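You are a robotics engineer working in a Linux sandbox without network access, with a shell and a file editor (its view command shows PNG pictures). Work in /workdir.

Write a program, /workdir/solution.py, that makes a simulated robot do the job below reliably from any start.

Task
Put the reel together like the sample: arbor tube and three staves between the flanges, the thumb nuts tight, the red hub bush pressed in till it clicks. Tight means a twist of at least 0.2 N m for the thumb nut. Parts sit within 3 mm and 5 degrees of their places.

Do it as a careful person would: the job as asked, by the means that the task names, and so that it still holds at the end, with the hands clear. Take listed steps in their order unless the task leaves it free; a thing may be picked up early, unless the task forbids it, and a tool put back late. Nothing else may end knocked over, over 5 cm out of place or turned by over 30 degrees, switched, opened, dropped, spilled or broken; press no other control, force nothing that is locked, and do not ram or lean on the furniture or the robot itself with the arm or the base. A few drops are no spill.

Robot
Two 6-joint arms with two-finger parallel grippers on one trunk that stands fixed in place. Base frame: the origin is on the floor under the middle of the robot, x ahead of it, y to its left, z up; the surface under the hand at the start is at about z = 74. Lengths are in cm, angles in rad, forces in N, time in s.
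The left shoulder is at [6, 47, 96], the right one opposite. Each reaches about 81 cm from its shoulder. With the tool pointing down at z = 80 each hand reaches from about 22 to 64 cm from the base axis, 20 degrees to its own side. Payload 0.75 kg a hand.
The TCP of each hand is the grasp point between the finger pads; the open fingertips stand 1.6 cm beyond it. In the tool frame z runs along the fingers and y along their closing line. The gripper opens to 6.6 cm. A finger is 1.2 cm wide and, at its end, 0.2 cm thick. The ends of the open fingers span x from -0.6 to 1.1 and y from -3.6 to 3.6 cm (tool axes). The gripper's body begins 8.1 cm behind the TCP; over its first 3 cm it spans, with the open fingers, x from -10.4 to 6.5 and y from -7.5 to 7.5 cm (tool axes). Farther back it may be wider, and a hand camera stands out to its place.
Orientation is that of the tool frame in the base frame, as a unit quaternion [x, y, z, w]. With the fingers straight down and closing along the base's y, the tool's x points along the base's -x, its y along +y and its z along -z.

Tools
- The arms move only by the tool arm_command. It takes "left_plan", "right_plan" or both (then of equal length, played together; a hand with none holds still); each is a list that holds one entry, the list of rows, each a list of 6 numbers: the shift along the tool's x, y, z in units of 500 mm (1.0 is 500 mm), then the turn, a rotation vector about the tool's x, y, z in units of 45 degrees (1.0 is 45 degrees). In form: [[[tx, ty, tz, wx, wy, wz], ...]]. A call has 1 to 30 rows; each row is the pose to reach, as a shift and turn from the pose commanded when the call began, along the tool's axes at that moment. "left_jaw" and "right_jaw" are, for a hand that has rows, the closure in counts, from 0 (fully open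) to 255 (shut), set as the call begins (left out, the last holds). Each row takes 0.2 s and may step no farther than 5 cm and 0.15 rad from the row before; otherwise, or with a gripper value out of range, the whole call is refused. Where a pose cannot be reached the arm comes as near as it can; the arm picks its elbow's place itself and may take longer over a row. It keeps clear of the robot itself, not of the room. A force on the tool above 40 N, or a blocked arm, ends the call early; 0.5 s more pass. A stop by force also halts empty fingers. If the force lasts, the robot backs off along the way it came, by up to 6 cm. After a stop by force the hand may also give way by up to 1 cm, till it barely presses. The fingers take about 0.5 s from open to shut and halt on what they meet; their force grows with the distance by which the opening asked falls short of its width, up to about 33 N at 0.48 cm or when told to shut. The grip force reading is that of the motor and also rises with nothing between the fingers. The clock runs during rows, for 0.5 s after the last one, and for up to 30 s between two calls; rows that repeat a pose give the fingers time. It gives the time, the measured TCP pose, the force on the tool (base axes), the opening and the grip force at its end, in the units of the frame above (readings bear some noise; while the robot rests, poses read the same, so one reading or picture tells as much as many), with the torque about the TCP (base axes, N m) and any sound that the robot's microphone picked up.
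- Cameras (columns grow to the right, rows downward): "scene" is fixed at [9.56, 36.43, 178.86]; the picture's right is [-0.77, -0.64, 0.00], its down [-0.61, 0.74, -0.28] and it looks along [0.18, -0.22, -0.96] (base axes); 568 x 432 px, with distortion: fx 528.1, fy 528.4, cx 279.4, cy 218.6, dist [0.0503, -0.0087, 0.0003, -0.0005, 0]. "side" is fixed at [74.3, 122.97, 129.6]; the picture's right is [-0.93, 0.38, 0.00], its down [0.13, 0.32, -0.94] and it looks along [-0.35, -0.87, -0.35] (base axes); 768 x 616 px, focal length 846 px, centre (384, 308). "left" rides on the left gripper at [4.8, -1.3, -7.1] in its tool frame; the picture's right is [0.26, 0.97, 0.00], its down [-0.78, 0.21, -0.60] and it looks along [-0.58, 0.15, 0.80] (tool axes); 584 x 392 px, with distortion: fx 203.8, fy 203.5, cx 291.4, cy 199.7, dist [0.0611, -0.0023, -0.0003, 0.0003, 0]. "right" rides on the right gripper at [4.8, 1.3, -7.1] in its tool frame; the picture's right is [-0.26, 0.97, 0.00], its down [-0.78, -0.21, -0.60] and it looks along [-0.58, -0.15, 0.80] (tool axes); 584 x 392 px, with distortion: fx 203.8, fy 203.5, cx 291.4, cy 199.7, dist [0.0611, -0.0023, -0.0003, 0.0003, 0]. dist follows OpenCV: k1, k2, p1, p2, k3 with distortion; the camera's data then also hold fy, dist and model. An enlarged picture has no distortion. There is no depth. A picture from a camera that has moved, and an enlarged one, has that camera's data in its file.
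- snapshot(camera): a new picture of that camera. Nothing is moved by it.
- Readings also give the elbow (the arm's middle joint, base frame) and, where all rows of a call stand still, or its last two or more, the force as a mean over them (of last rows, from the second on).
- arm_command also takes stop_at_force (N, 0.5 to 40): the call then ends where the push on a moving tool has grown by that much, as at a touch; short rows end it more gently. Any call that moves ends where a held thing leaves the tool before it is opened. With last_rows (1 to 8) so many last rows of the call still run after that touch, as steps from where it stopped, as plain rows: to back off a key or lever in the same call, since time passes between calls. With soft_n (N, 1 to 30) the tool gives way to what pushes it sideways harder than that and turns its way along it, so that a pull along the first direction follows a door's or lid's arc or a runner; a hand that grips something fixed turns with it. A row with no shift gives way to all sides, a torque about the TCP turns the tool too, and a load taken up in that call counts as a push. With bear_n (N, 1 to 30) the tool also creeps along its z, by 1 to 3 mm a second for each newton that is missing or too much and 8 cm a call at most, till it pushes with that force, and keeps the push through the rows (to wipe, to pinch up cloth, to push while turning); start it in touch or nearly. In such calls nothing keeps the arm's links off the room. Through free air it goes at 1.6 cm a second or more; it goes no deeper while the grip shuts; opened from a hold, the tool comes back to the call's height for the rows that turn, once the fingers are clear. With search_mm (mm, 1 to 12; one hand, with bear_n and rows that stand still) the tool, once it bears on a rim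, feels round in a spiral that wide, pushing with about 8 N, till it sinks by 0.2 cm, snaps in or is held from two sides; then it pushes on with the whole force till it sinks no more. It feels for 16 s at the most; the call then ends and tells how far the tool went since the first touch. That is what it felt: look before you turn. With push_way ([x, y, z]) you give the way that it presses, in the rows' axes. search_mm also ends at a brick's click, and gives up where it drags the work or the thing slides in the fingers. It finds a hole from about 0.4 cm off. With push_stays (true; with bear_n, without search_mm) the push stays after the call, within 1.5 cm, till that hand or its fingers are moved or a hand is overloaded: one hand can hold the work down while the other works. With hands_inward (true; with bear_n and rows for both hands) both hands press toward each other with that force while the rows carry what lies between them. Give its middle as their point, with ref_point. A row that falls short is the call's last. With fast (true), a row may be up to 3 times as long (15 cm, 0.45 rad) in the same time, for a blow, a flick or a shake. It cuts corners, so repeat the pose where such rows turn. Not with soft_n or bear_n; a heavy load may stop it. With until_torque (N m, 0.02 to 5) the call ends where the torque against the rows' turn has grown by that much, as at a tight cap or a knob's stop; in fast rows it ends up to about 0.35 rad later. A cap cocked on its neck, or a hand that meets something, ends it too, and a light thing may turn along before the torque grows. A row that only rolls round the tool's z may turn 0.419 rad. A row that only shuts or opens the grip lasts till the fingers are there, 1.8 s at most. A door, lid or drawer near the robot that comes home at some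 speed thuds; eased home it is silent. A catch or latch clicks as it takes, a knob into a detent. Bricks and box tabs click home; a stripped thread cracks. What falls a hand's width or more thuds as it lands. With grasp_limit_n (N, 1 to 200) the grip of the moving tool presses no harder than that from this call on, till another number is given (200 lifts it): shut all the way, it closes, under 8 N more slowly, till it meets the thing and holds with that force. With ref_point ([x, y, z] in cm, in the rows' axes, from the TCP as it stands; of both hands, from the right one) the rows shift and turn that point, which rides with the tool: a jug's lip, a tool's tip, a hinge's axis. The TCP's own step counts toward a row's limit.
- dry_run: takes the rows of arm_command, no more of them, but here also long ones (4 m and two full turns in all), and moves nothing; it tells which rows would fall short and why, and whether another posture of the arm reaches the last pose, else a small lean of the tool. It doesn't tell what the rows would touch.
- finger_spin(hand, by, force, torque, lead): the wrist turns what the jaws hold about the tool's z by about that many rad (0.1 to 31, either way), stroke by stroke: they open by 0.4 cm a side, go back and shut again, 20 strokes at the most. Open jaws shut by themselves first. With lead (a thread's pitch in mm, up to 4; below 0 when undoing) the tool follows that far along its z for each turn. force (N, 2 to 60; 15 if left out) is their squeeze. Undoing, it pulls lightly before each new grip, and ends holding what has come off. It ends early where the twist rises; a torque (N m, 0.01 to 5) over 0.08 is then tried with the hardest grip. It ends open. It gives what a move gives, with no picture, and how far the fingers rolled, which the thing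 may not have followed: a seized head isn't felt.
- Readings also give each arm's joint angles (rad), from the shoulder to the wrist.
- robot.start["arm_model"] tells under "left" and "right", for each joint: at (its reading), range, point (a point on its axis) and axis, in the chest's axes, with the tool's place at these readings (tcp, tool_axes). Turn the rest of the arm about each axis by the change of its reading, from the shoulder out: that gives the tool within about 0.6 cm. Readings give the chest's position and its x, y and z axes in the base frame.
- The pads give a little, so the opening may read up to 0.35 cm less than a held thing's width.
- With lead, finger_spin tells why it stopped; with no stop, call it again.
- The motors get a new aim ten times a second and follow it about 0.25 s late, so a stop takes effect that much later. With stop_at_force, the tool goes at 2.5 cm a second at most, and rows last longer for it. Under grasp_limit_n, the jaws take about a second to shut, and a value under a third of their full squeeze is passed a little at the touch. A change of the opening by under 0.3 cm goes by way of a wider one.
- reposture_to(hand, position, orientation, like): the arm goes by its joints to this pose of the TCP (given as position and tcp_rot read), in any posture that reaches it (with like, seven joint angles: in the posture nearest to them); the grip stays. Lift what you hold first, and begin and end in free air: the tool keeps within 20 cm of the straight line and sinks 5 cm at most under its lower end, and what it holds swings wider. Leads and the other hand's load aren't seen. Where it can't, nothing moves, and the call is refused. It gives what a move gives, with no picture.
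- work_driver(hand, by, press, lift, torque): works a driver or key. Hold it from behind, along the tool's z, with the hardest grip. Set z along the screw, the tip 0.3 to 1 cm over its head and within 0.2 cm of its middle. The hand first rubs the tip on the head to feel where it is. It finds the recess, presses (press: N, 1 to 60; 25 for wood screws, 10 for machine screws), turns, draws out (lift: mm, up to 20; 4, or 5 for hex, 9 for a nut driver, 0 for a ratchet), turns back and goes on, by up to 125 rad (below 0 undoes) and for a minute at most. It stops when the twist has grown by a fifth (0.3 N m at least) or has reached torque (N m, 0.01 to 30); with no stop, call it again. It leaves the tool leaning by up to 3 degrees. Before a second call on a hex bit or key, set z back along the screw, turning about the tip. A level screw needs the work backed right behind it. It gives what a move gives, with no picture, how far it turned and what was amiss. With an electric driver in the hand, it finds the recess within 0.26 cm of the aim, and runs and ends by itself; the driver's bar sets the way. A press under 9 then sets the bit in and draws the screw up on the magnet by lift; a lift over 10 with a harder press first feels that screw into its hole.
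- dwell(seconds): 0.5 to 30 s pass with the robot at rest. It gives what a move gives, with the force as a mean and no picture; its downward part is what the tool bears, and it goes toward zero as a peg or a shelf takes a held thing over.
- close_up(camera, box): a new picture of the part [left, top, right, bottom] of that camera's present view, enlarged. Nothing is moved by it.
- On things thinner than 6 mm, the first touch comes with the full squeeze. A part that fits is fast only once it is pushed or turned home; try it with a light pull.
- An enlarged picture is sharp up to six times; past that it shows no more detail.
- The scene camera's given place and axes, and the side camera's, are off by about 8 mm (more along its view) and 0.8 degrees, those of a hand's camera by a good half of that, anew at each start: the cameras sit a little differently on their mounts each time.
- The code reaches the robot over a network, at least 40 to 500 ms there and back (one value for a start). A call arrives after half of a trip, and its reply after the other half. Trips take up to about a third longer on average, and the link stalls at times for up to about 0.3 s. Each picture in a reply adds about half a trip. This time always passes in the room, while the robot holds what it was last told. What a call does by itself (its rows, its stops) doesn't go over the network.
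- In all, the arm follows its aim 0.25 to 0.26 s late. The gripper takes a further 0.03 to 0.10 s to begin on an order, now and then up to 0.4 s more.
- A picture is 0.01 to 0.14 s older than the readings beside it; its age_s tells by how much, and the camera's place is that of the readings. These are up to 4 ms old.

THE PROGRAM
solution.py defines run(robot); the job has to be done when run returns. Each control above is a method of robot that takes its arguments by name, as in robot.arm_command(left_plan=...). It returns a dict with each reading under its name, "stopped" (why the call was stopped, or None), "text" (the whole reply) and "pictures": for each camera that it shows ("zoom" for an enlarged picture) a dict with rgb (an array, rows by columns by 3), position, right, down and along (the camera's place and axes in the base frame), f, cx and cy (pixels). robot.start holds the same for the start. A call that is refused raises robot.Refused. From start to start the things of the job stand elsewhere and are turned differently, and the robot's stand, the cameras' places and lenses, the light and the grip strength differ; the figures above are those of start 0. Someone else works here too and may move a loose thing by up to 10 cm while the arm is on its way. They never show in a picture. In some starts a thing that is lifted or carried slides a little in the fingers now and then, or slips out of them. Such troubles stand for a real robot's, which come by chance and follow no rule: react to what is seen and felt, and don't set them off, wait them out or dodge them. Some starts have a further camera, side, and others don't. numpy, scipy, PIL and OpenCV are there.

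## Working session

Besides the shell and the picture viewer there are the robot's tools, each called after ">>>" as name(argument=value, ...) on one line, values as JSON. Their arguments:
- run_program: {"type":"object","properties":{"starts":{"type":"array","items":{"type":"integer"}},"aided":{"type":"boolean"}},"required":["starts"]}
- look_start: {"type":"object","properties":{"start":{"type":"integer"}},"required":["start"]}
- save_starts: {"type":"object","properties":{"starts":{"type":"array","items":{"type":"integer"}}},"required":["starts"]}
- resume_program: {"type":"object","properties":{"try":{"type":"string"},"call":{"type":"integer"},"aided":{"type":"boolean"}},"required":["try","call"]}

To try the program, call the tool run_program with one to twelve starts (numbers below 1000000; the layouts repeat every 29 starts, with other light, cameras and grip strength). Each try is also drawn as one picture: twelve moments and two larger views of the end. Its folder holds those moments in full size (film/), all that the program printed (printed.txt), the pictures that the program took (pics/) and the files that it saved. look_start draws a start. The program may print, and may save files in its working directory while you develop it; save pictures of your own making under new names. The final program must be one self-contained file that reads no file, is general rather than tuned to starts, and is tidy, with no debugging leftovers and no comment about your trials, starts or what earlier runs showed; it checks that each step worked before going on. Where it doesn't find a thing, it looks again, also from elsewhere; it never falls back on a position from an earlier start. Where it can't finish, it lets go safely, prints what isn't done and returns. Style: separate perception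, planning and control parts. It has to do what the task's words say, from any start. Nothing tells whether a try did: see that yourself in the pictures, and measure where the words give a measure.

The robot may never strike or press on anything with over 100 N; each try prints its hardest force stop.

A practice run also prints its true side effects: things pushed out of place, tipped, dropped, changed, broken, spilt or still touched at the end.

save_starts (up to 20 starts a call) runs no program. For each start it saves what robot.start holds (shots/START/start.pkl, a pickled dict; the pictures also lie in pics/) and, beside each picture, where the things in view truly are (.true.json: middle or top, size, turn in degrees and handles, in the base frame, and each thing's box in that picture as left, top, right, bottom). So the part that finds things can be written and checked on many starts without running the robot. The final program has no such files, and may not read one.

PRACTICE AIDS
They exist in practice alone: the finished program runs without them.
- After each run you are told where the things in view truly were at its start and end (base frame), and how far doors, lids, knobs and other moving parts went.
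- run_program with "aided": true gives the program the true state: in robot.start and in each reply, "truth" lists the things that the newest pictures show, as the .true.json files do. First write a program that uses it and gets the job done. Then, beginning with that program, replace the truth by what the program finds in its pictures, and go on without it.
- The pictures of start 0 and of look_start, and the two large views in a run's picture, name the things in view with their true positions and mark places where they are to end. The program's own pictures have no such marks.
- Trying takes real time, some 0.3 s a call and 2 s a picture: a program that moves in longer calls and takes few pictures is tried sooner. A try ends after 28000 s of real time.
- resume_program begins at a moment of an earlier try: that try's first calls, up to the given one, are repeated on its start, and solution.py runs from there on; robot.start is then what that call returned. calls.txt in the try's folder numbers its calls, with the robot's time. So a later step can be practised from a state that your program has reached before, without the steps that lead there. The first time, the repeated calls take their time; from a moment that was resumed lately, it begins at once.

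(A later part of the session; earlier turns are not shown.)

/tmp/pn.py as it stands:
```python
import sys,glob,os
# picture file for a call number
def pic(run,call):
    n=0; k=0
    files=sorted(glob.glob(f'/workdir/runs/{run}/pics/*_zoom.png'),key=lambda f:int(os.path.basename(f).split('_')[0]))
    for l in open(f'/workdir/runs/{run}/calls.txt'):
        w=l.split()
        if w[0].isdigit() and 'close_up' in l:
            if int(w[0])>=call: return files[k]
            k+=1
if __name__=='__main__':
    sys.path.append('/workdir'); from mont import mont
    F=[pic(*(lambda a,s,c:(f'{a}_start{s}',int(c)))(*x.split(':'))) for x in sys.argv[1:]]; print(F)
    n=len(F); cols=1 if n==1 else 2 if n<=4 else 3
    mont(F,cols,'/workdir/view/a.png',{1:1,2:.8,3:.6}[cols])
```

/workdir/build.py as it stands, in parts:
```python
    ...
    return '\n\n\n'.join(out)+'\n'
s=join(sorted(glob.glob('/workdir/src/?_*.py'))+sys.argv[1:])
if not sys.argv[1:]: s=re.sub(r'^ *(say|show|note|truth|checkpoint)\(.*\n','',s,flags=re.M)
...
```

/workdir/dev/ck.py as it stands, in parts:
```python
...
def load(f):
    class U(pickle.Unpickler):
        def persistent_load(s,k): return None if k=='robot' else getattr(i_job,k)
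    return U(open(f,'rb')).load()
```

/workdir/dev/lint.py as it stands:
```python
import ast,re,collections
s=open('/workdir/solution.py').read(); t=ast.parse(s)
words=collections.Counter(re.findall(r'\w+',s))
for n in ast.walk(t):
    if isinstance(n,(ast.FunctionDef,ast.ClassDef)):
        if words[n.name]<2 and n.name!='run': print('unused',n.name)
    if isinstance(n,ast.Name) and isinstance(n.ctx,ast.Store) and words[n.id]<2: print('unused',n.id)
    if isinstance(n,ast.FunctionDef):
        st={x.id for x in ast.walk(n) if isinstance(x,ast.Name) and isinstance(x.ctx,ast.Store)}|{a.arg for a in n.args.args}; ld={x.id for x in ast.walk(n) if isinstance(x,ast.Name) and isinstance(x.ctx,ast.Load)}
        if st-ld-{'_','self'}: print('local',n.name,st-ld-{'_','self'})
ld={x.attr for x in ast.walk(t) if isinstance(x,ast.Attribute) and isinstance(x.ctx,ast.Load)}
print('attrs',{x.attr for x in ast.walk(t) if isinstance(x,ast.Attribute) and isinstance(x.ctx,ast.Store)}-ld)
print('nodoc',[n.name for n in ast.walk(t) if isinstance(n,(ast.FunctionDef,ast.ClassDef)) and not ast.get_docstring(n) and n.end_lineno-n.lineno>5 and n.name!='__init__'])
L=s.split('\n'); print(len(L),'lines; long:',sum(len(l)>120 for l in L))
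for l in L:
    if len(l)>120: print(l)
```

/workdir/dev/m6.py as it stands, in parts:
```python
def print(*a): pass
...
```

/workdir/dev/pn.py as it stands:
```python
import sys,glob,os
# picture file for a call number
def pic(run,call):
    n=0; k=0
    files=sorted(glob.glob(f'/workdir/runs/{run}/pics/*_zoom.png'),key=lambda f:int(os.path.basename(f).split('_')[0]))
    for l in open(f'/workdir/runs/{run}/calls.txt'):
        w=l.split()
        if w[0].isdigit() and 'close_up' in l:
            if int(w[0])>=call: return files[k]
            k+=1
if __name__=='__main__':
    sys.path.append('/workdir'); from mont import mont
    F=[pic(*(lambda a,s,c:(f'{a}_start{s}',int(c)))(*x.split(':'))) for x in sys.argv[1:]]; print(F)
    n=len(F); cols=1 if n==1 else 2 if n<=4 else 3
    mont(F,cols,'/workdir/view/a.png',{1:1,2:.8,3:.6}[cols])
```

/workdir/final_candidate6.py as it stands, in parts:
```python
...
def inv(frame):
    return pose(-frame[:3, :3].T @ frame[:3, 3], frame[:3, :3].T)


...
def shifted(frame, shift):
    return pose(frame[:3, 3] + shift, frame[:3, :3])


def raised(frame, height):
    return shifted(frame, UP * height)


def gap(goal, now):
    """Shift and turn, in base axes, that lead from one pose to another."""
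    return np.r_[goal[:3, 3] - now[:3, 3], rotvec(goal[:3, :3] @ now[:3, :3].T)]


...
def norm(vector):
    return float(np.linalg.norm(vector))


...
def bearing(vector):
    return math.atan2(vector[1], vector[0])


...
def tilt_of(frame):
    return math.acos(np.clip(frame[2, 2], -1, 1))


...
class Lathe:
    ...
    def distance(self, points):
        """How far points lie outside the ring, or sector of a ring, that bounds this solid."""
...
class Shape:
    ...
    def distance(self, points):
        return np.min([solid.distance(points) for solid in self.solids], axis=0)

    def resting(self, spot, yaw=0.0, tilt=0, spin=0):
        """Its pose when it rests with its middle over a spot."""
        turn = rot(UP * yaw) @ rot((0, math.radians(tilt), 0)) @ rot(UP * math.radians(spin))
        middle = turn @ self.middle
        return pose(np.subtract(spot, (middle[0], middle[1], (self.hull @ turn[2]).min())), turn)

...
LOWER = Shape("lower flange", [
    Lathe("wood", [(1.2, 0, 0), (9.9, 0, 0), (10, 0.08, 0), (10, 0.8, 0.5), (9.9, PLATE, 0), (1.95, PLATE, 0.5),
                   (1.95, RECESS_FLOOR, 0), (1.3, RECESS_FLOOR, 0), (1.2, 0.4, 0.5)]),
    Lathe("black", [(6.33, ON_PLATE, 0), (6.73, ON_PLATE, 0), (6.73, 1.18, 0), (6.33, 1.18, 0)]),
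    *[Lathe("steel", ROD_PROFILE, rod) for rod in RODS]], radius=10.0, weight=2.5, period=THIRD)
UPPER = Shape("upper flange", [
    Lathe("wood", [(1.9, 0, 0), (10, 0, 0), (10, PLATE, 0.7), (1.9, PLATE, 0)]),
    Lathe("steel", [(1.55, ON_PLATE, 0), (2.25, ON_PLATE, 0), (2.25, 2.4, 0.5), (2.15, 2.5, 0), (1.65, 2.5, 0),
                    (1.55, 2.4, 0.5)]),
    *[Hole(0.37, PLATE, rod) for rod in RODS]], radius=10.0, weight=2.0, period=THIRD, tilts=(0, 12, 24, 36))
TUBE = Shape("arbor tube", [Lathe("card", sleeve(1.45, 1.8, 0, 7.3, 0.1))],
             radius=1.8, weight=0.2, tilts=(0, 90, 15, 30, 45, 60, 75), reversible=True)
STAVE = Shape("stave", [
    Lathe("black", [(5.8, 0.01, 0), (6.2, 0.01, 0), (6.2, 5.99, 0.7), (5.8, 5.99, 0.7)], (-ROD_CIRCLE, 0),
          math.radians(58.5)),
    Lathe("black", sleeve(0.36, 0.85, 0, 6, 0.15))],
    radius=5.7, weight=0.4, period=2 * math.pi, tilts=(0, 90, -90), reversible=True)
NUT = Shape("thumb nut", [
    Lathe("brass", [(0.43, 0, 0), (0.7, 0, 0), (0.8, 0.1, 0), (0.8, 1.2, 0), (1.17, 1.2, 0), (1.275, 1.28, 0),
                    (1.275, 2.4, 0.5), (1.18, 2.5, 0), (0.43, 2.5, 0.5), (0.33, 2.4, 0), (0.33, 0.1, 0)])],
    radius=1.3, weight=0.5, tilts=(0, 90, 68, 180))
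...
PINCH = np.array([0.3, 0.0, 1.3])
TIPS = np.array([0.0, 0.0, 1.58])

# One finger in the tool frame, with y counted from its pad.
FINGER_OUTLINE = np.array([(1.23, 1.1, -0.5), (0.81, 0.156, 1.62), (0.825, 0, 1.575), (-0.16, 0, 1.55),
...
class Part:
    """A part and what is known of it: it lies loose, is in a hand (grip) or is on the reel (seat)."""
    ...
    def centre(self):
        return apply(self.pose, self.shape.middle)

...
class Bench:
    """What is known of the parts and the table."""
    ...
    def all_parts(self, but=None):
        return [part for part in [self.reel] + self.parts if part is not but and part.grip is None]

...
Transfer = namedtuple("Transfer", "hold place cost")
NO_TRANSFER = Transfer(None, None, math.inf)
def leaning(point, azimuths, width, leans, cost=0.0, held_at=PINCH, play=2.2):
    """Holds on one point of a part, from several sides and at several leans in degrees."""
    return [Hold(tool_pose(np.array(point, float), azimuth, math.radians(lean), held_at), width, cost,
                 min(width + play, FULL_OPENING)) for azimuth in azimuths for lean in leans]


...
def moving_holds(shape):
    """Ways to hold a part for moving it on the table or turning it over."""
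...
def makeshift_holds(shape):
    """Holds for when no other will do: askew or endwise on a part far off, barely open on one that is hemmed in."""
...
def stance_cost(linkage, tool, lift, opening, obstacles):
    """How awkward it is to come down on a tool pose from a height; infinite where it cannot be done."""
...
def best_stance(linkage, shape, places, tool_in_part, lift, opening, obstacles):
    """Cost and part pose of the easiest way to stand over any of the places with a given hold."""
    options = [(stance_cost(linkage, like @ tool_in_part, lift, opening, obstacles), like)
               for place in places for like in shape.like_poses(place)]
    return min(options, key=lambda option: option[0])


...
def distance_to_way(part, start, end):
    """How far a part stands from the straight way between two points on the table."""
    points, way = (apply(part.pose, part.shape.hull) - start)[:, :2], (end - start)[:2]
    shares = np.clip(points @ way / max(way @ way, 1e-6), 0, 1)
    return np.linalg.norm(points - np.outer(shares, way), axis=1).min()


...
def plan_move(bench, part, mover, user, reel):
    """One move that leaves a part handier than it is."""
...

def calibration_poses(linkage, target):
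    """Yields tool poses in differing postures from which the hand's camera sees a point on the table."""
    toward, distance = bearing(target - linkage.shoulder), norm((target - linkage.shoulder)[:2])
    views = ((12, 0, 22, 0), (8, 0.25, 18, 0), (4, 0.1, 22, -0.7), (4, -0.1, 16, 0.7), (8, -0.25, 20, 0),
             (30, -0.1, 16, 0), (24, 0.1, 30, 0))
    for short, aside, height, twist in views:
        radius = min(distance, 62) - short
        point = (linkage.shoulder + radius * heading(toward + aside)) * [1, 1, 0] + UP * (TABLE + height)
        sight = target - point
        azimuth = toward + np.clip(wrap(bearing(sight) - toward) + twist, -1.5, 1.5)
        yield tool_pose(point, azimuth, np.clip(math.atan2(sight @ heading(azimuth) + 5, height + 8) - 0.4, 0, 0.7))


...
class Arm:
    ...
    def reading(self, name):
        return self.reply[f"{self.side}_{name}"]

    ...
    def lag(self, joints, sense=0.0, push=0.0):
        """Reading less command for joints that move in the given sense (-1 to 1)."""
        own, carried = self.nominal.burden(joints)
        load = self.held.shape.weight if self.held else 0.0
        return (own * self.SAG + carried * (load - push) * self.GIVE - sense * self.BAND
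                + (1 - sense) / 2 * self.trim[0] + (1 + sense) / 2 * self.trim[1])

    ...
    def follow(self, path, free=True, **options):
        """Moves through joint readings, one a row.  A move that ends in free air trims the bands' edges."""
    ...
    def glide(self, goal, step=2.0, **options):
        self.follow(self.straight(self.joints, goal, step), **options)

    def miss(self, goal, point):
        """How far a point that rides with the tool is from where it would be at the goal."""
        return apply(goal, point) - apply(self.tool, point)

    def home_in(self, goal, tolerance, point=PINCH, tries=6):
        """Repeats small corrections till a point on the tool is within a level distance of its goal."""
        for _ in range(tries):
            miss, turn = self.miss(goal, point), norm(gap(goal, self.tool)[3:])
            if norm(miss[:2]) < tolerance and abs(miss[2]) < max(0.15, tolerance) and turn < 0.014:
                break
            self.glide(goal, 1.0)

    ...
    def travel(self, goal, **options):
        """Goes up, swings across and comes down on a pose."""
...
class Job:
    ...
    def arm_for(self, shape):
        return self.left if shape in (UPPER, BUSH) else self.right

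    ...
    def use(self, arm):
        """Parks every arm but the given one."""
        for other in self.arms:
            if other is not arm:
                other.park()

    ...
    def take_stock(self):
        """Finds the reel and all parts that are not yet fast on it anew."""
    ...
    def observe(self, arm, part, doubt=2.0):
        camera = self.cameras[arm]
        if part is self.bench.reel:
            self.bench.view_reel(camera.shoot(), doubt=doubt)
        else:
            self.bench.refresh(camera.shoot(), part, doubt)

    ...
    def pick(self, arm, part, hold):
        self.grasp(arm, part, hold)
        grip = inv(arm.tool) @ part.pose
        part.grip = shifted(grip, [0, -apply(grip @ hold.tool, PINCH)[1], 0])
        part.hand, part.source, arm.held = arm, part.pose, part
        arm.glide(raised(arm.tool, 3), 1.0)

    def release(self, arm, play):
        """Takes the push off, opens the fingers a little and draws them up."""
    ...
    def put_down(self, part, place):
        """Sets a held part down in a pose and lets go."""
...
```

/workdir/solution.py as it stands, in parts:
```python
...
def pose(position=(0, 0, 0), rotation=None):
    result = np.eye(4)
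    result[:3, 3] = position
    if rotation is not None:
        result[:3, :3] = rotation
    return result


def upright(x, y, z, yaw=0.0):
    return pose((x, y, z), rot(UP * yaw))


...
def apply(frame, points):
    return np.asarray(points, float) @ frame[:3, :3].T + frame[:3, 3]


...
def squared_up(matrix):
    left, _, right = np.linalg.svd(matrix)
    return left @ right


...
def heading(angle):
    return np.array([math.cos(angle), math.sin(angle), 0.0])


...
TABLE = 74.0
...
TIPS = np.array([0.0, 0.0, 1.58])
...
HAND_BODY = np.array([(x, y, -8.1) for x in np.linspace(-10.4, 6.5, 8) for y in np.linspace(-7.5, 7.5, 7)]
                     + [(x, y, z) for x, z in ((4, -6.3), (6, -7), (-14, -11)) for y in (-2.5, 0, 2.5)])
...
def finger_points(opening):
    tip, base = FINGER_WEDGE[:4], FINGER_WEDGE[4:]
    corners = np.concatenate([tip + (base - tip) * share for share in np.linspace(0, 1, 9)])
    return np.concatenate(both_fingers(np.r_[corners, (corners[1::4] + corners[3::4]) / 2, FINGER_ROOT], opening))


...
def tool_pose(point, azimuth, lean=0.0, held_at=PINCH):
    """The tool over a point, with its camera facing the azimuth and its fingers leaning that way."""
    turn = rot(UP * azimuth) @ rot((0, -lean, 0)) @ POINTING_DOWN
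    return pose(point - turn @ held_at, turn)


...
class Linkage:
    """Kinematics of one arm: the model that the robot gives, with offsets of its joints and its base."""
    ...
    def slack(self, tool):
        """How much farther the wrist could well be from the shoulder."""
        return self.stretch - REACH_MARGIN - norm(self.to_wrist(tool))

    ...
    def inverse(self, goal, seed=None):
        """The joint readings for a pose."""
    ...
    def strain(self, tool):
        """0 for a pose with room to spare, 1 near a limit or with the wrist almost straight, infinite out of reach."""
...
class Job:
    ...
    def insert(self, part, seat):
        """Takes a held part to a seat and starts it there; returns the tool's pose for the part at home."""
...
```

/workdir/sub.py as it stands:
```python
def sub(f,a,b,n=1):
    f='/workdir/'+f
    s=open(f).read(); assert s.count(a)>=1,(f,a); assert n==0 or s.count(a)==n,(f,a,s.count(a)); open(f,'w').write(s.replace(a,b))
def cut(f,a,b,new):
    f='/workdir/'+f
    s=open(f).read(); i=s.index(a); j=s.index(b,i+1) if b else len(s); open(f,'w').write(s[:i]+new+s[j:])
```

```bash
cd /workdir && ls shots | head -3; ls dev; cat > /tmp/r.py <<'E'
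import pickle,glob,sys
sys.path.insert(0,'/workdir')
from solution import *
st=pickle.load(open(sorted(glob.glob('/workdir/shots/*/start.pkl'))[0],'rb'))
chest = pose(st["chest position"], squared_up(np.array(st["chest axes"]).T))
L=Linkage(st['arm_model']['right'],chest)
print(L.stretch,L.hand_length,L.shoulder,L.limits.round(2).tolist())
for z in (74.5,75.3,76,77):
  for roll in (0,90,150):
    best=None
    for lean in range(20,75,2):
        def T(d): return tool_pose(np.r_[(L.shoulder+d*heading(.4))[:2],z],.4,math.radians(lean),TIPS)@upright(0,0,0,math.radians(roll))
        t=T(60)
        low=apply(t,HAND_BODY)[:,2].min()-TABLE; lf=apply(t,finger_points(2.0 if roll==0 else 0))[:,2].min()-TABLE
        if low<1.2 or lf<0: continue
        d=max(d for d in np.arange(55,85,.1) if L.slack(T(d))>0)
        try: j=L.inverse(T(d)).round(2)
        except Trouble: j=None
        best=(lean,round(d,1),j,L.strain(T(d)))
    print(z,roll,best)
E
python /tmp/r.py; sed -n 1195,1400p solution.py
```

```text
0
1
10
an1.py
an2.py
an4.py
an5.py
an6.py
an7.py
an8.py
an9.py
cam1.py
cam2.py
ck.py
col1.py
col2.py
cover.py
det1.py
devkit.py
exp1.py
exp2.py
exp3.py
exp4.py
exp5.py
exp_base.py
fin0.py
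fin1.py
fin2.py
flip.py
geo1.py
grip.py
kin0.py
lint.py
logs.py
m1.py
m2.py
m3.py
m4.py
m5.py
m6.py
mm.py
mount.py
off.py
old_arm.py
over.py
pn.py
reach.py
reg.py
sp1.py
sp_sync.py
t1.py
t2.py
viz.py
60.58114699716633 19.975207132843455 [  6.01 -47.    96.  ] [[-3.05, 3.05], [-1.82, 1.22], [0.03, 3.11], [-3.05, 3.05], [-1.83, 2.2], [-3.05, 3.05]]
74.5 0 (36, np.float64(71.8), None, inf)
74.5 90 (48, np.float64(74.8), None, inf)
74.5 150 (34, np.float64(71.2), None, inf)
75.3 0 (54, np.float64(76.1), None, inf)
75.3 90 (52, np.float64(75.7), None, inf)
75.3 150 (36, np.float64(71.8), None, inf)
76 0 (58, np.float64(76.9), None, inf)
76 90 (54, np.float64(76.2), None, inf)
76 150 (40, np.float64(73.0), None, inf)
77 0 (64, np.float64(77.8), None, inf)
77 90 (60, np.float64(77.3), None, inf)
77 150 (42, np.float64(73.6), None, inf)

    def calibrate_arm(self, flange, doubt):
        """Fits the arm's offsets to the fixes; returns the flange's pose that goes with them."""
        linkage, first = self.arm.linkage, self.fixes[0][0]
        spreads = np.r_[[0.04] * 6, [0.35] * 3, doubt, doubt, doubt / 50]

        def adopt(values):
            linkage.offsets, linkage.base = values[:6], values[6:9]
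            return flange @ upright(values[9], values[10], 0, values[11])

        def residuals(values):
            moved = adopt(values)
            misses = [weights @ gap(inv(moved @ seen) @ linkage.forward(joints) @ self.mount, np.eye(4))
                      for joints, seen, weights in self.fixes]
            drift = gap(linkage.forward(first), self.arm.nominal.forward(first))[:3] / 0.5
            return np.r_[np.concatenate(misses), drift, values / spreads]

        result = least_squares(residuals, np.zeros(12), loss="soft_l1", f_scale=2.0, x_scale="jac")
        return adopt(result.x)


class Bench:
    """What is known of the parts and the table."""

    def __init__(self):
        self.reel, self.parts, self.table = None, [], None
        self.vacant = []

    def all_parts(self, but=None):
        return [part for part in [self.reel] + self.parts if part is not but and part.grip is None]

    def of_shape(self, shape):
        return [part for part in self.parts if part.shape is shape]

    def seated(self, shape=None):
        return [part for part in self.parts if part.seat is not None and shape in (None, part.shape)]

    def move_reel(self, place):
        self.reel.pose = upright(*place[:3, 3], yaw_of(place))
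        for part in self.seated():
            part.pose = self.reel.pose @ part.seat

    def from_edge(self, point):
        return cv2.pointPolygonTest(self.table, (float(point[0]), float(point[1])), True)

    def from_reel(self, part):
        return norm((part.centre - self.reel.centre)[:2]) - LOWER.radius

    def flange_tops(self, but=None):
        """The middles of those faces of the flanges on which a part may come to lie."""
        flanges = self.of_shape(UPPER) + [self.reel] * (not self.seated(UPPER))
        return [apply(flange.pose, UP * PLATE) for flange in flanges if flange is not but]

    def level_under(self, part):
        return max([top[2] for top in self.flange_tops(part) if norm((top - part.centre)[:2]) < LOWER.radius] + [TABLE])

    def free_seats(self, shape):
        taken = [part.seat[:2, 3] for part in self.seated(shape)]
        return [seat for seat in SEATS[shape] if all(norm(seat[:2, 3] - other) > 2 for other in taken)]

    def missing(self, shape):
        return len(SEATS[shape]) - len(self.of_shape(shape))

    def find_table(self, overview):
        rim = cv2.convexHull(cv2.findNonZero(filled_hull(Colours(overview).table).astype(np.uint8)))[:, 0]
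        self.table = np.array([overview.point_at(pixel, TABLE)[:2] for pixel in rim], np.float32)

    def find_reel(self, camera, overview):
        """Looks for the lower flange, with what is on it by now; tells whether it was seen."""
        if self.seated():
            with contextlib.suppress(Trouble):
                self.view_reel(camera.shoot(self.reel.centre, 22), doubt=12, twist=math.pi)
                self.view_reel(camera.shoot(self.reel.centre + 6 * UP, 12), doubt=1, twist=math.pi)
                return True
            return False
        found = find(camera, overview, LOWER, 1, [])
        self.reel = found[0] if found else self.reel
        return bool(found)

    def search_seat(self, camera, part, seat):
        """Looks for a part on a seat; it counts as missing if the camera does not make out the reel."""
        with contextlib.suppress(Trouble):
            self.check_seat(camera.shoot(self.reel.centre + 5 * UP, 14), part, seat)

    def find_parts(self, camera, overview):
        """Looks for the missing parts on the table, then on the flanges; tells whether all are known now.

        What shows up on a spot that a close look has just found vacant is passed over.
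        """
        for shape in (UPPER, BUSH, TUBE, STAVE, NUT):
            if self.missing(shape):
                vacant = [part.centre for part in self.vacant if part.shape is shape]
                found = find(camera, overview, shape, self.missing(shape) + len(vacant), self.all_parts())
                credible = [part for part in found if all(norm(part.centre - spot) > 1.5 for spot in vacant)]
                self.parts += credible[:self.missing(shape)]
        for shape in filter(self.missing, SEATS):
            for seat in self.free_seats(shape):
                if self.missing(shape):
                    self.search_seat(camera, Part(shape, self.reel.pose @ seat), seat)
            for top in self.flange_tops():
                if self.missing(shape) and shape is not UPPER:
                    self.parts += find_on(camera, top, shape, self.all_parts())
        return not any(map(self.missing, SEATS))

    def refresh(self, picture, part, doubt=2.0):
        """Corrects the pose of a loose part from a picture taken close by, unless others hide it."""
        near = [other for other in self.all_parts(part) if norm(other.centre - part.centre) < 25]
        if mostly_hidden(picture, part, near):
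            return
        sighting = resting_sighting(picture, part.shape, part.pose)
        seek([sighting] + bystanders(picture, near), sighting.place[0], doubt * picture.pixels_per_cm(part.centre),
             fan(UP, doubt / 10 if part.shape.period or not part.standing else 0, 0.05))
        score, place = likeness(sighting, Colours(picture)), settled(sighting)
        if score < 0.77:
            rival = identify(picture, part.shape, part.centre, self.level_under(part), near)
            if rival[0] > max(score + 0.03, 0.58):
                score, place = rival
        if score < 0.52:
            self.vacant.append(part)
            raise Trouble(f"the {part.shape.name} is not where it was")
        turns = [(norm(gap(like, part.pose)[3:]), like) for like in part.shape.like_poses(place)]
        turn, part.pose = min(turns, key=lambda option: option[0])
        if turn > 0.35:
            raise Misjudged(f"the {part.shape.name} lies otherwise than it seemed")

    def reel_sightings(self, picture, link):
        camera = [Unknown(picture.pose)]
        return [Sighting(picture, camera, LOWER, [link])] + [
            Sighting(picture, camera, part.shape, [link, Unknown(part.seat, (0.05, 0.05, 0.02), (0.003, 0.003, 0.01))])
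            for part in self.seated()]

    def view_reel(self, picture, doubt=2.0, twist=0.1, in_front=()):
        """Measures the reel, with some parts in front of it; returns its pose as this camera sees it."""
        link = Unknown(self.reel.pose, (doubt, doubt, 0.35), (0.005, 0.005, 0.02 + twist))
        sightings = self.reel_sightings(picture, link) + bystanders(picture, in_front)
        seek(sightings, link, doubt * picture.pixels_per_cm(self.reel.centre), starts=2)
        score = seek(sightings, link, 2, fan(UP, twist, 0.035), (6, 3), 2 + int(twist))
        if score < 0.5:
            raise Trouble("the reel is not where it was")
        foot = link.value[:3, 3]
        level = np.clip(foot[2], TABLE - 0.4, TABLE + 0.5)
        self.move_reel(pose(picture.point_at(picture.pixels_of(foot), level), link.value[:3, :3]))
        return link.value

    def fit_on_reel(self, picture, shape, reel_pose, place):
        """Sightings of the reel and, last, of a shape fitted from a place on it."""
        reel, middle, aside = Unknown(reel_pose, 0.3, 0.01), pose(shape.middle), SEAT_LEEWAY[shape].aside / 3
        sightings = self.reel_sightings(picture, reel)
        link = Unknown(place @ middle, (aside, aside, 0.3), (0.02, 0.02, 0.1 if shape.period else 0))
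        sightings.append(Sighting(picture, sightings[0].camera, shape, [reel, link, Unknown(inv(middle))]))
        fit(sightings, (10, 6, 4, 3))
        return sightings

    def check_seat(self, picture, part, seat, **doubts):
        """Books a part as seated, as loose where it sits askew, or as missing where it is not there."""
        leeway = SEAT_LEEWAY[part.shape]
        self.parts = [other for other in self.parts if other is not part]
        part.seat, part.pose = None, self.reel.pose @ seat
        reel = self.view_reel(picture, in_front=[part], **doubts)
        guesses = [seat @ upright(0, 0, height, yaw) for height in np.arange(0, leeway.above, 0.65)
                   for yaw in (np.linspace(-0.3, 0.3, 7) if part.shape is STAVE else [0])]
        with_it = max((self.fit_on_reel(picture, part.shape, reel, guess) for guess in guesses), key=merit)
        without = self.reel_sightings(picture, Unknown(reel))
        fit(without, (3,))
        own = with_it[-1]
        _, middle, _ = own.place
        off = np.maximum(np.abs(gap(middle.value, seat @ pose(part.shape.middle))) - middle.doubt(), 0)
        part.pose = self.reel.pose @ chained(own.place[1:])
        if own.agreement() > 0.55 and merit(with_it) - merit(without) > 0.14 * own.edges[:, 9].sum():
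            self.parts.append(part)
            if norm(off[:2]) < leeway.aside and off[2] < leeway.above and norm(off[3:]) < leeway.turn:
                part.seat = seat

    def find_cover(self, picture):
        """Looks from the side for an upper flange that has been left on the rods; tells whether it is there."""
        seat = SEATS[UPPER][0]
        with contextlib.suppress(Trouble):
            self.check_seat(picture, Part(UPPER, self.reel.pose @ seat), seat)
        if not self.of_shape(UPPER):
            link = Unknown(raised(self.reel.pose, ROD_TOP - 0.4), (3.0, 3.0, 0.6), (0.2, 0.2, 1.0))
            sighting = Sighting(picture, [Unknown(picture.pose)], UPPER, [link])
            tips = [np.eye(4)] + [pose(rotation=rot(0.24 * heading(k * math.pi / 6))) for k in range(12)]
            seek([sighting], link, 4 * picture.pixels_per_cm(link.value[:3, 3]), tips, (24, 16, 10, 6, 3), 8)
            seek([sighting], link, 2, fan(UP, THIRD / 2, 0.05), (6, 3))
            if likeness(sighting, Colours(picture)) > 0.7:
                self.parts.append(Part(UPPER, link.value))
        return bool(self.of_shape(UPPER))


def view_grip(picture, part, slip):
    """Corrects how a part sits in a hand, where it may have slid by about so much."""
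    tool = part.hand.tool
    cover_fingers(picture, part.hand)
    twist = 0.08 if part.shape.period else 0.0
    link = Unknown(tool @ pose(PINCH), (1.5 * slip, 0.1, 1.5 * slip), (0.02, slip / 2, twist))
    held = pose(-PINCH) @ part.grip
    sighting = Sighting(picture, [Unknown(picture.pose)], part.shape, [link, Unknown(held)])
    score = seek([sighting], link, 70 * slip, fan((0, 1, 0), slip, 0.04))
    if part.shape is STAVE:
        # A stave looks much the same when it is moved along its own arc.
        along_arc = fan(held[:3, 2], 0.15, 0.05, apply(held, (-ROD_CIRCLE, 0, 0)))
        score = seek([sighting], link, 0, along_arc, (6, 3), len(along_arc))
    if score > 0.4:
        part.grip = inv(tool) @ chained(sighting.place)
    part.pose = tool @ part.grip
```

```bash
cd /workdir && cat > /tmp/r.py <<'E'
import pickle,glob,sys
sys.path.insert(0,'/workdir')
from solution import *
st=pickle.load(open(sorted(glob.glob('/workdir/shots/*/start.pkl'))[0],'rb'))
chest = pose(st["chest position"], squared_up(np.array(st["chest axes"]).T))
L=Linkage(st['arm_model']['right'],chest)
def ok(t):
    try: return L.inverse(t)
    except Trouble: return None
for z in (74.5,75.3,76,77):
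  for roll in (0,90):
   for name,test in (('strain',lambda t:L.strain(t)<2),('inv',lambda t: ok(t) is not None)):
    R=[]
    for lean in range(20,75,4):
        def T(d): return tool_pose(np.r_[(L.shoulder+d*heading(.4))[:2],z],.4,math.radians(lean),TIPS)@upright(0,0,0,math.radians(roll))
        t=T(60)
        low=apply(t,HAND_BODY)[:,2].min()-TABLE; lf=apply(t,finger_points(0))[:,2].min()-TABLE
        if low<1.2 or lf<0: continue
        d=max([d for d in np.arange(60,80,.25) if test(T(d))]+[0])
        if d: R.append((d,lean,ok(T(d)).round(2).tolist()))
    print(z,roll,name,max(R) if R else None)
E
python /tmp/r.py; python dev/pn.py 060:351:300; tail -n 45 runs/060_start351/calls.txt | awk '{printf "%s %s %s; ", $1,$2,$4}'; cat dev/devkit.py | head -80
```

```text
74.5 0 strain (np.float64(70.5), 36, [0.4, 1.15, 0.78, 0.0, 0.58, -0.0])
74.5 0 inv (np.float64(71.0), 36, [0.4, 1.18, 0.72, 0.0, 0.61, -0.0])
74.5 90 strain (np.float64(72.5), 48, [0.4, 1.15, 0.89, 0.0, 0.26, 1.57])
74.5 90 inv (np.float64(73.25), 48, [0.4, 1.19, 0.82, 0.0, 0.3, 1.57])
75.3 0 strain (np.float64(73.25), 52, [0.4, 1.15, 0.91, 0.0, 0.17, -0.0])
75.3 0 inv (np.float64(74.0), 52, [0.4, 1.19, 0.84, 0.0, 0.21, -0.0])
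75.3 90 strain (np.float64(73.25), 52, [0.4, 1.15, 0.91, 0.01, 0.17, 1.56])
75.3 90 inv (np.float64(74.0), 52, [0.4, 1.19, 0.84, 0.0, 0.21, 1.57])
76 0 strain (np.float64(73.75), 52, [0.4, 1.16, 0.87, 0.0, 0.21, -0.0])
76 0 inv (np.float64(74.5), 56, [0.4, 1.18, 0.87, 0.0, 0.12, -0.0])
76 90 strain (np.float64(73.75), 52, [0.4, 1.16, 0.87, 0.01, 0.2, 1.56])
76 90 inv (np.float64(74.25), 52, [0.4, 1.18, 0.82, 0.0, 0.23, 1.57])
77 0 strain (np.float64(74.25), 52, [0.4, 1.16, 0.83, 0.0, 0.24, -0.0])
77 0 inv (np.float64(75.0), 56, [0.4, 1.18, 0.83, 0.0, 0.15, -0.0])
77 90 strain (np.float64(74.25), 52, [0.4, 1.16, 0.83, 0.0, 0.24, 1.57])
77 90 inv (np.float64(75.0), 56, [0.4, 1.18, 0.83, 0.01, 0.15, 1.56])
['/workdir/runs/060_start351/pics/338_zoom.png']
283 507.1 close_up; 284 507.4 close_up; 285 511.1 close_up; 286 515.5 close_up; 287 516.0 close_up; 288 516.4 close_up; 289 517.2 close_up; 290 517.8 close_up; 291 518.1 close_up; 292 518.7 close_up; 293 518.9 close_up; 294 522.6 close_up; 295 527.0 close_up; 296 527.5 close_up; 297 527.9 close_up; 298 528.8 close_up; 299 529.4 close_up; 300 529.7 close_up; 301 530.3 close_up; 302 530.5 close_up; 303 534.2 close_up; 304 538.9 close_up; 305 539.4 close_up; 306 539.8 close_up; 307 540.7 close_up; 308 541.2 close_up; 309 541.6 close_up; 310 542.1 close_up; 311 542.4 close_up; 312 546.1 close_up; 313 550.8 close_up; 314 551.4 close_up; 315 551.8 close_up; 316 552.7 close_up; 317 553.3 close_up; 318 553.6 close_up; 319 554.2 close_up; 320 554.5 close_up; 321 558.2 close_up; 322 562.6 close_up; 323 563.2 close_up; 324 563.6 close_up; 325 564.4 close_up; 326 565.0 close_up; 327 565.3 close_up; import pickle, base64, zlib, traceback
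np.set_printoptions(precision=3,suppress=True,linewidth=200)
class _D: n=0; k=0; log=[]; notes=[]; last=None; truth=None
def say(*a):
    _D.log.append('[%d] '%_D.n+' '.join(str(x) for x in a))
def note(kind,**k): _D.notes.append((kind,_D.n,k))
def show(picture,sightings,text=''):
    sc=2
    im=cv2.resize(picture.rgb[...,::-1],None,fx=sc,fy=sc,interpolation=cv2.INTER_CUBIC)
    for s in sightings:
        if s.picture is picture and len(s.edges):
            px,_=s.outline(s.in_camera())
            ok=np.abs(s.miss)<1.3*s.tolerance() if len(s.miss)==len(px) else None
            for i,p in enumerate(px):
                if abs(p).max()<3000: cv2.circle(im,tuple((((p+0.5)*sc-0.5)*8).round().astype(int).tolist()),10,(255,255,0) if ok is None else (0,255,0) if ok[i] else (255,0,255),-1,cv2.LINE_AA,3)
    _D.k+=1; cv2.putText(im,'%d %s'%(_D.k,text[:40]),(4,24),0,0.9,(0,0,255),2)
    cv2.imwrite('v%03d.jpg'%_D.k,im); say('v%d'%_D.k,text)
    note('pic',k=_D.k,png=cv2.imencode('.png',picture.rgb)[1],pose=picture.pose,f=picture.f,centre=picture.centre,covered=np.packbits(picture.covered),text=text,
         things=[(getattr(s.shape,'name','fingers'),chained(s.place),np.linalg.multi_dot([np.eye(4),np.eye(4)]+[l.guess for l in s.place]),s.used) for s in sightings])
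class Spy:
    def __init__(s,r): s.r=r; s.start=r.start; s.Refused=r.Refused
    def __getstate__(s): return {}
    def __getattr__(s,name):
        if name.startswith('_') or name=='r': raise AttributeError(name)
        def call(**k):
            _D.n+=1; r=getattr(s.r,name)(**k); _D.last=r
            if r.get('truth'): _D.truth=r['truth']
            if r.get('stopped'): say('STOP',name,r['stopped'])
            ex={a:b for a,b in r.items() if not a.startswith(('left_','right_','chest','pictures','text','truth','time_s','stopped','stops so','left joints','right joints'))}
            if ex and name!='close_up': say('EXTRA',name,ex)
            return r
        return call
def truth(*names):
    if not _D.truth: return
    say('  TRUE',*['%s %s %s %s;'%(t['name'].split()[-1 if 'flange' not in t['name'] else 0],t['centre'],t['yaw'],t.get('tilt') or '') for t in _D.truth or [] if not names or any(n in t['name'] for n in names)])
_SH=dict(LOWER=LOWER,UPPER=UPPER,TUBE=TUBE,STAVE=STAVE,NUT=NUT,BUSH=BUSH)
def _names(): return {**_SH,**{k:v for k,v in globals().items() if isinstance(v,type) and v.__module__==Job.__module__}}
class _P(pickle.Pickler):
    def persistent_id(s,o):
        if isinstance(o,Spy): return 'robot'
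        if isinstance(o,(Shape,type)):
            for k,v in _names().items():
                if v is o: return k
def checkpoint(job,name):
    for c in [job.scene,*job.cameras.values()]: c.first.rgb=c.first.tones=c.first.covered=None
    a=job.right; job.robot.dwell(seconds=0.5)
    with open('ck_%d.pkl'%_D.n,'wb') as f: _P(f).dump(job)
    say('CHECKPOINT',name)
def restore(robot):
    import io
    class U(pickle.Unpickler):
        def persistent_load(s,k): return robot if k=='robot' else _names()[k]
    _D.n=RESUME_AT
    return U(io.BytesIO(zlib.decompress(base64.b64decode(RESUME)))).load()
def run(robot):
    robot=Spy(robot)
    try: main(robot, restore(robot) if 'RESUME' in globals() else None)
    except Exception: say(traceback.format_exc())
    open('log.txt','w').write('\n'.join(_D.log)+'\n'); pickle.dump(_D.notes,open('notes.pkl','wb'))
def print(*a): pass
```

```bash
cd /workdir && ls src && cat /tmp/sub.py 2>/dev/null || find / -name sub.py -not -path "*/site-packages/*" 2>/dev/null | head; grep -n "def set_aside" -A 22 src/i_job.py; grep -n "def follow" -A 14 src/*.py; cat dev/m4.py
```

```text
a_geometry.py
b_shapes.py
c_fitting.py
d_hand.py
e_finding.py
f_sight.py
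g_planning.py
h_arm.py
i_job.py
/workdir/sub.py
164:    def set_aside(self, part, reel_goal):
165-        """Moves a loose part to where it is handier; if it is hemmed in, moves a neighbour or the reel instead."""
166-        near = [other for other in self.bench.parts if other.loose and norm(other.centre - part.centre) < 14]
167-        for other in sorted(near, key=lambda other: norm(other.centre - part.centre)):
168-            user = self.arm_for(other.shape)
169-            for arm in (user, self.other(user)):
170-                plan = plan_move(self.bench, other, arm.linkage, user.linkage, reel_goal)
171-                if plan.hold:
172-                    say("move", other.shape.name, round(tilt_of(other.pose), 2), round(tilt_of(plan.place), 2), plan.place[:3, 3].round(), plan.hold.width)
173-                    self.pick(arm, other, plan.hold)
174-                    self.put_down(other, plan.place)
175-                    self.observe(arm, other)
176-                    return
177-        retreat = plan_retreat(self.bench, part)
178-        if retreat is not None:
179-            self.drag_reel(retreat)
180-        raise Trouble(f"the {part.shape.name} cannot be reached")
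181-
182-    def drag_reel(self, goal):
183-        """Slides the reel over the table to a goal, or half the way there."""
184-        bench = self.bench
185-        for arm, share in itertools.product(self.arms, (1.0, 0.5)):
186-            shift = share * (goal[:3, 3] - bench.reel.pose[:3, 3]) * [1, 1, 0]
src/h_arm.py:103:    def follow(self, path, free=True, **options):
src/h_arm.py-104-        """Moves through joint readings, one a row.  A move that ends in free air trims the bands' edges."""
src/h_arm.py-105-        if not self.in_step:
src/h_arm.py-106-            self.synchronise()
src/h_arm.py-107-        previous, sense, commands = self.joints, np.zeros(6), []
src/h_arm.py-108-        for joints in path:
src/h_arm.py-109-            sense = np.clip(sense + (joints - previous) / 0.001, -1, 1)
src/h_arm.py-110-            commands.append(joints - self.lag(joints, sense))
src/h_arm.py-111-            previous = joints
src/h_arm.py-112-        commands += [commands[-1], previous - self.lag(previous)]
src/h_arm.py-113-        poses = [self.command]
src/h_arm.py-114-        for command in map(self.nominal.forward, commands):
src/h_arm.py-115-            step = gap(command, poses[-1])
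src/h_arm.py-116-            count = int(max(norm(step[:3]) / 4.8, norm(step[3:]) / 0.145)) + 1
src/h_arm.py-117-            poses += [between(poses[-1], command, (k + 1) / count) for k in range(count)]
def print(*a): pass
def main(robot,job):
    job=job or Job(robot); job.done=getattr(job,'done',set()); plain=Job.insert
    def insert(self,part,seat):
        key=(part.shape.name,len(self.bench.seated(part.shape))); rng=np.random.default_rng(int(abs(part.centre[0])*1e4))
        if key not in self.done:
            self.done.add(key)
            if rng.random()<{TUBE:.6,STAVE:.4,UPPER:.3,NUT:.4,BUSH:.8}[part.shape]:
                arm=part.hand; goal=raised(self.bench.reel.pose@seat@inv(part.grip),ENTRY[part.shape]+2.2)
                T=between(arm.tool,goal,rng.uniform(0,0.85))@pose(rotation=rot((0,rng.uniform(-.45,.45)*(part.shape is not UPPER),0)))
                try: arm.travel(arm.lifted_clear(T))
                except Trouble as t: say('no lean',t)
                say('DROP',key); arm.set_opening(arm.opening+0.8); arm.set_opening(0)
        return plain(self,part,seat)
    Job.insert=insert
    try: job.work()
    except Exception: say(traceback.format_exc())
    job.finish()
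```

```bash
cd /workdir && cat sub.py && cat > /tmp/e.py <<'E'
def rep(f,a,b):
    p='/workdir/src/'+f; s=open(p).read(); assert s.count(a)==1,(f,a,s.count(a)); open(p,'w').write(s.replace(a,b))
rep('d_hand.py','TIPS = np.array([0.0, 0.0, 1.58])\n','TIPS = np.array([0.0, 0.0, 1.58])\nTIP_CORNER = np.array([0.82, 0.0, 1.58])\n')
rep('g_planning.py','''def calibration_poses(''','''def top_of(part, spot):
    """The height of a part's upper face over a spot, or that of the table where it has none."""
    column = np.linspace((spot[0], spot[1], TABLE), (spot[0], spot[1], TABLE + 8), 160)
    return column[part.shape.distance(apply(inv(part.pose), column)) < 0.03, 2].max(initial=TABLE)


def plan_rake(linkage, bench, part):
    """A way to draw a far part nearer with the fingertips laid on a fairly level spot on top of it."""
    toward, best, opening = bearing(part.centre - linkage.shoulder), NO_TRANSFER, 0.8
    shifts = [shift for shift in np.outer((-10, -7, -4), heading(toward))
              if norm((part.centre + shift - linkage.shoulder)[:2]) > 52
              and all(distance_to_way(other, part.centre + shift / 2, part.centre + shift) > part.shape.radius + 0.5
                      for other in bench.all_parts(part))]
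    for short, aside in itertools.product(np.arange(0, part.shape.radius + 2, 0.3), np.linspace(-3, 3, 25)):
        spot = part.centre - short * heading(toward) + aside * heading(toward + math.pi / 2)
        levels = [top_of(part, spot + 0.5 * heading(toward + k * math.pi / 2)) for k in range(4)]
        cost = short + 2 * abs(aside) + 6 * np.ptp(levels)
        if shifts and min(levels) > TABLE and np.ptp(levels) < 0.5 and cost < best.cost:
            for hold in leaning((spot[0], spot[1], max(levels)), [toward], 0.0, range(24, 57, 4), cost, TIP_CORNER,
                                opening):
                total = cost + linkage.strain(hold.tool) + 0.2 * stance_cost(
                    linkage, raised(hold.tool, 0.8), 3.0, opening, bench.all_parts())
                if total < best.cost:
                    best = Transfer(hold._replace(tool=inv(part.pose) @ hold.tool), shifted(part.pose, shifts[0]), total)
    return best


def calibration_poses(''')
rep('h_arm.py','''    def follow(self, path, free=True, **options):''','''    def follow(self, path, free=True, push=0.0, **options):''')
rep('h_arm.py','self.lag(joints, sense))','self.lag(joints, sense, push))')
rep('h_arm.py','previous - self.lag(previous)]','previous - self.lag(previous, push=push)]')
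s=open('/workdir/src/i_job.py').read()
i=s.index('    def set_aside('); j=s.index('        retreat = plan_retreat')
s=s[:i]+'''    def carry_aside(self, part, reel_goal):
        """Picks a loose part up and puts it where it is handier; tells whether there was a way to."""
        user = self.arm_for(part.shape)
        for arm in (user, self.other(user)):
            plan = plan_move(self.bench, part, arm.linkage, user.linkage, reel_goal)
            if plan.hold:
                say("move", part.shape.name, round(tilt_of(part.pose), 2), round(tilt_of(plan.place), 2), plan.place[:3, 3].round(), plan.hold.width)
                self.pick(arm, part, plan.hold)
                self.put_down(part, plan.place)
                self.observe(arm, part)
                return True
        return False

    def rake_in(self, part):
        """Slides a far part nearer under the fingertips and finds it anew; tells whether there was a way to."""
        arm = min(self.arms, key=lambda arm: norm(part.centre - arm.linkage.shoulder))
        hold, place, _ = plan_rake(arm.linkage, self.bench, part)
        if hold:
            say("rake", part.shape.name, part.centre.round(1), round(tilt_of(part.pose), 2), apply(part.pose @ hold.tool, TIP_CORNER).round(1))
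            self.use(arm)
            arm.linkage.tried.append(part.pose @ hold.tool)
            arm.travel(raised(part.pose @ hold.tool, 3.0), opening=hold.opening)
            self.observe(arm, part)
            arm.home_in(raised(part.pose @ hold.tool, 0.7), 0.12, TIP_CORNER)
            arm.glide(part.pose @ hold.tool, 0.2, free=False, push=3.0)
            say("on", arm.miss(part.pose @ hold.tool, TIP_CORNER).round(2), arm.reading("wrist_force"))
            arm.glide(shifted(part.pose @ hold.tool, gap(place, part.pose)[:3] * [1, 1, 0]), 0.6, free=False, push=3.0)
            say("raked", arm.miss(place @ hold.tool, TIP_CORNER).round(2), arm.reading("wrist_force"))
            self.release(arm, 0.0)
            self.take_stock()
        return bool(hold)

    def set_aside(self, part, reel_goal):
        """Moves a loose part to where it is handier; if it is hemmed in, moves a neighbour or the reel instead."""
        if self.carry_aside(part, reel_goal) or self.rake_in(part):
            return
        near = [other for other in self.bench.parts if other.loose and 0 < norm(other.centre - part.centre) < 14]
        for other in sorted(near, key=lambda other: norm(other.centre - part.centre)):
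            if self.carry_aside(other, reel_goal):
                return
'''+s[j:]
open('/workdir/src/i_job.py','w').write(s)
E
python /tmp/e.py; python build.py; python dev/lint.py; cat > /tmp/r2.py <<'E'
import pickle,glob,sys,time
sys.path.insert(0,'/workdir')
from solution import *
st=pickle.load(open(sorted(glob.glob('/workdir/shots/*/start.pkl'))[0],'rb'))
chest = pose(st["chest position"], squared_up(np.array(st["chest axes"]).T))
L=Linkage(st['arm_model']['right'],chest)
b=Bench(); b.reel=Part(LOWER,upright(40,0,74)); b.table=np.array([(20,-70),(95,-70),(95,70),(20,70)],np.float32)
for shape,tilt in ((STAVE,90),(STAVE,-90),(STAVE,0),(TUBE,90),(NUT,68),(UPPER,0)):
  for d in (62,68,72,75,77):
    row=[];t0=time.time()
    for yaw in (0,.3,.8,1.2,1.57):
        p=Part(shape,shape.resting(np.r_[(L.shoulder+d*heading(.3))[:2],74],.3+yaw,tilt)); b.parts=[p]
        can=any(best_stance(L,shape,[p.pose],h.tool,4.0,h.opening,[b.reel])[0]<math.inf for h in moving_holds(shape)+makeshift_holds(shape))
        pl=plan_rake(L,b,p)
        row.append(('H' if can else '-')+('R%4.1f'%pl.cost if pl.hold else '-    '))
    print(shape.name,tilt,d,row,round(time.time()-t0,1))
E
timeout 500 python /tmp/r2.py; cp final_candidate6.py solution.py; awk '$2>415 && $2<470' runs/060_start351/calls.txt | awk '{printf "%s %s %s; ", $1,$2,$4}'
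```

```text
def sub(f,a,b,n=1):
    f='/workdir/'+f
    s=open(f).read(); assert s.count(a)>=1,(f,a); assert n==0 or s.count(a)==n,(f,a,s.count(a)); open(f,'w').write(s.replace(a,b))
def cut(f,a,b,new):
    f='/workdir/'+f
    s=open(f).read(); i=s.index(a); j=s.index(b,i+1) if b else len(s); open(f,'w').write(s[:i]+new+s[j:])
local hides {'eye'}
local hides {'eye'}
attrs set()
nodoc ['edges']
2361 lines; long: 1
                    best = Transfer(hold._replace(tool=inv(part.pose) @ hold.tool), shifted(part.pose, shifts[0]), total)
stave 90 62 ['HR 2.1', 'HR 2.1', 'HR 1.3', 'HR 1.8', 'HR 2.1'] 1.8
stave 90 68 ['HR 2.2', 'HR 2.2', '-R 1.4', 'HR 2.0', 'HR 2.3'] 1.9
stave 90 72 ['HR 5.7', 'HR 5.7', '-R 4.9', '-R 5.5', 'HR 5.8'] 3.6
stave 90 75 ['-R 7.3', '-R 8.3', '-R 9.8', '-R14.5', '--    '] 4.2
stave 90 77 ['--    ', '--    ', '-R16.3', '--    ', '--    '] 2.2
stave -90 62 ['-R 1.2', '-R 1.2', 'HR 1.2', 'HR 1.2', 'HR 1.2'] 2.7
stave -90 68 ['-R 1.3', '-R 1.3', '-R 1.3', 'HR 1.3', 'HR 1.3'] 2.6
stave -90 72 ['-R 4.2', '-R 4.8', '-R 4.9', 'HR 4.9', 'HR 4.9'] 7.1
stave -90 75 ['-R 5.9', '-R 6.2', '-R 6.5', '-R 6.8', '-R 6.8'] 6.7
stave -90 77 ['--    ', '-R12.6', '-R 9.5', '-R12.0', '--    '] 4.4
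stave 0 62 ['HR 1.2', 'HR 1.2', 'HR 1.2', 'HR 1.2', 'HR 1.2'] 1.2
stave 0 68 ['HR 1.3', 'HR 1.3', 'HR 1.3', 'HR 1.3', 'HR 1.3'] 1.2
stave 0 72 ['HR 2.5', 'HR 2.5', 'HR 2.5', 'HR 2.5', 'HR 2.5'] 1.1
stave 0 75 ['-R 5.0', '-R 5.0', 'HR 5.0', 'HR 5.0', '-R 5.0'] 1.1
stave 0 77 ['--    ', '--    ', 'H-    ', 'H-    ', '--    '] 1.1
arbor tube 90 62 ['HR 1.8', 'HR 1.8', 'HR 1.2', 'HR 1.5', 'HR 1.8'] 1.4
arbor tube 90 68 ['HR 1.9', 'HR 1.9', 'HR 1.3', 'HR 1.7', 'HR 1.9'] 1.3
arbor tube 90 72 ['HR 4.5', 'HR 5.3', 'HR 4.9', '-R 5.2', '-R 5.5'] 3.6
arbor tube 90 75 ['HR 5.9', 'HR 5.9', '-R 5.8', '-R 6.5', '-R 6.2'] 3.0
arbor tube 90 77 ['-R 8.0', '-R 9.3', '-R12.1', '--    ', '--    '] 2.0
thumb nut 68 62 ['HR 3.5', 'HR 3.3', 'HR 3.1', 'HR 3.4', 'HR 3.3'] 0.9
thumb nut 68 68 ['HR 3.6', 'HR 3.4', 'HR 3.2', 'HR 3.5', 'HR 3.4'] 1.0
thumb nut 68 72 ['-R 7.2', 'HR 6.9', '-R 6.7', '-R 7.1', '-R 7.0'] 1.1
thumb nut 68 75 ['--    ', '--    ', '--    ', '--    ', '--    '] 0.7
thumb nut 68 77 ['--    ', '--    ', '--    ', '--    ', '--    '] 0.5
upper flange 0 62 ['HR 5.1', 'HR 5.1', 'HR 5.1', 'HR 5.1', 'HR 5.1'] 13.9
upper flange 0 68 ['HR 5.1', 'HR 5.1', 'HR 5.1', 'HR 5.1', 'HR 5.1'] 14.5
upper flange 0 72 ['HR 5.3', 'HR 5.3', 'HR 5.3', 'HR 5.3', 'HR 5.3'] 14.6
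upper flange 0 75 ['-R 8.3', '-R 8.3', '-R 8.3', '-R 8.3', '-R 8.3'] 22.1
upper flange 0 77 ['-R 9.1', '-R 9.1', '-R 9.1', '-R 9.1', '-R 9.1'] 21.8
223 416.3 arm_command; 224 418.5 arm_command; 225 424.4 arm_command; 226 424.5 close_up; 227 431.5 arm_command; 228 431.6 close_up; 229 433.1 arm_command; 230 434.4 arm_command; 231 436.4 arm_command; 232 436.5 close_up; 233 438.0 arm_command; 234 439.3 arm_command; 235 440.5 arm_command; 236 442.0 arm_command; 237 443.2 arm_command; 238 444.6 arm_command; 239 446.5 arm_command; 240 448.9 arm_command; 241 449.7 reposture_to; 242 450.8 arm_command; 243 452.4 arm_command; 244 454.7 arm_command; 245 461.3 arm_command; 246 462.2 arm_command; 247 462.3 close_up; 248 462.5 close_up; 249 466.2 close_up; 
```

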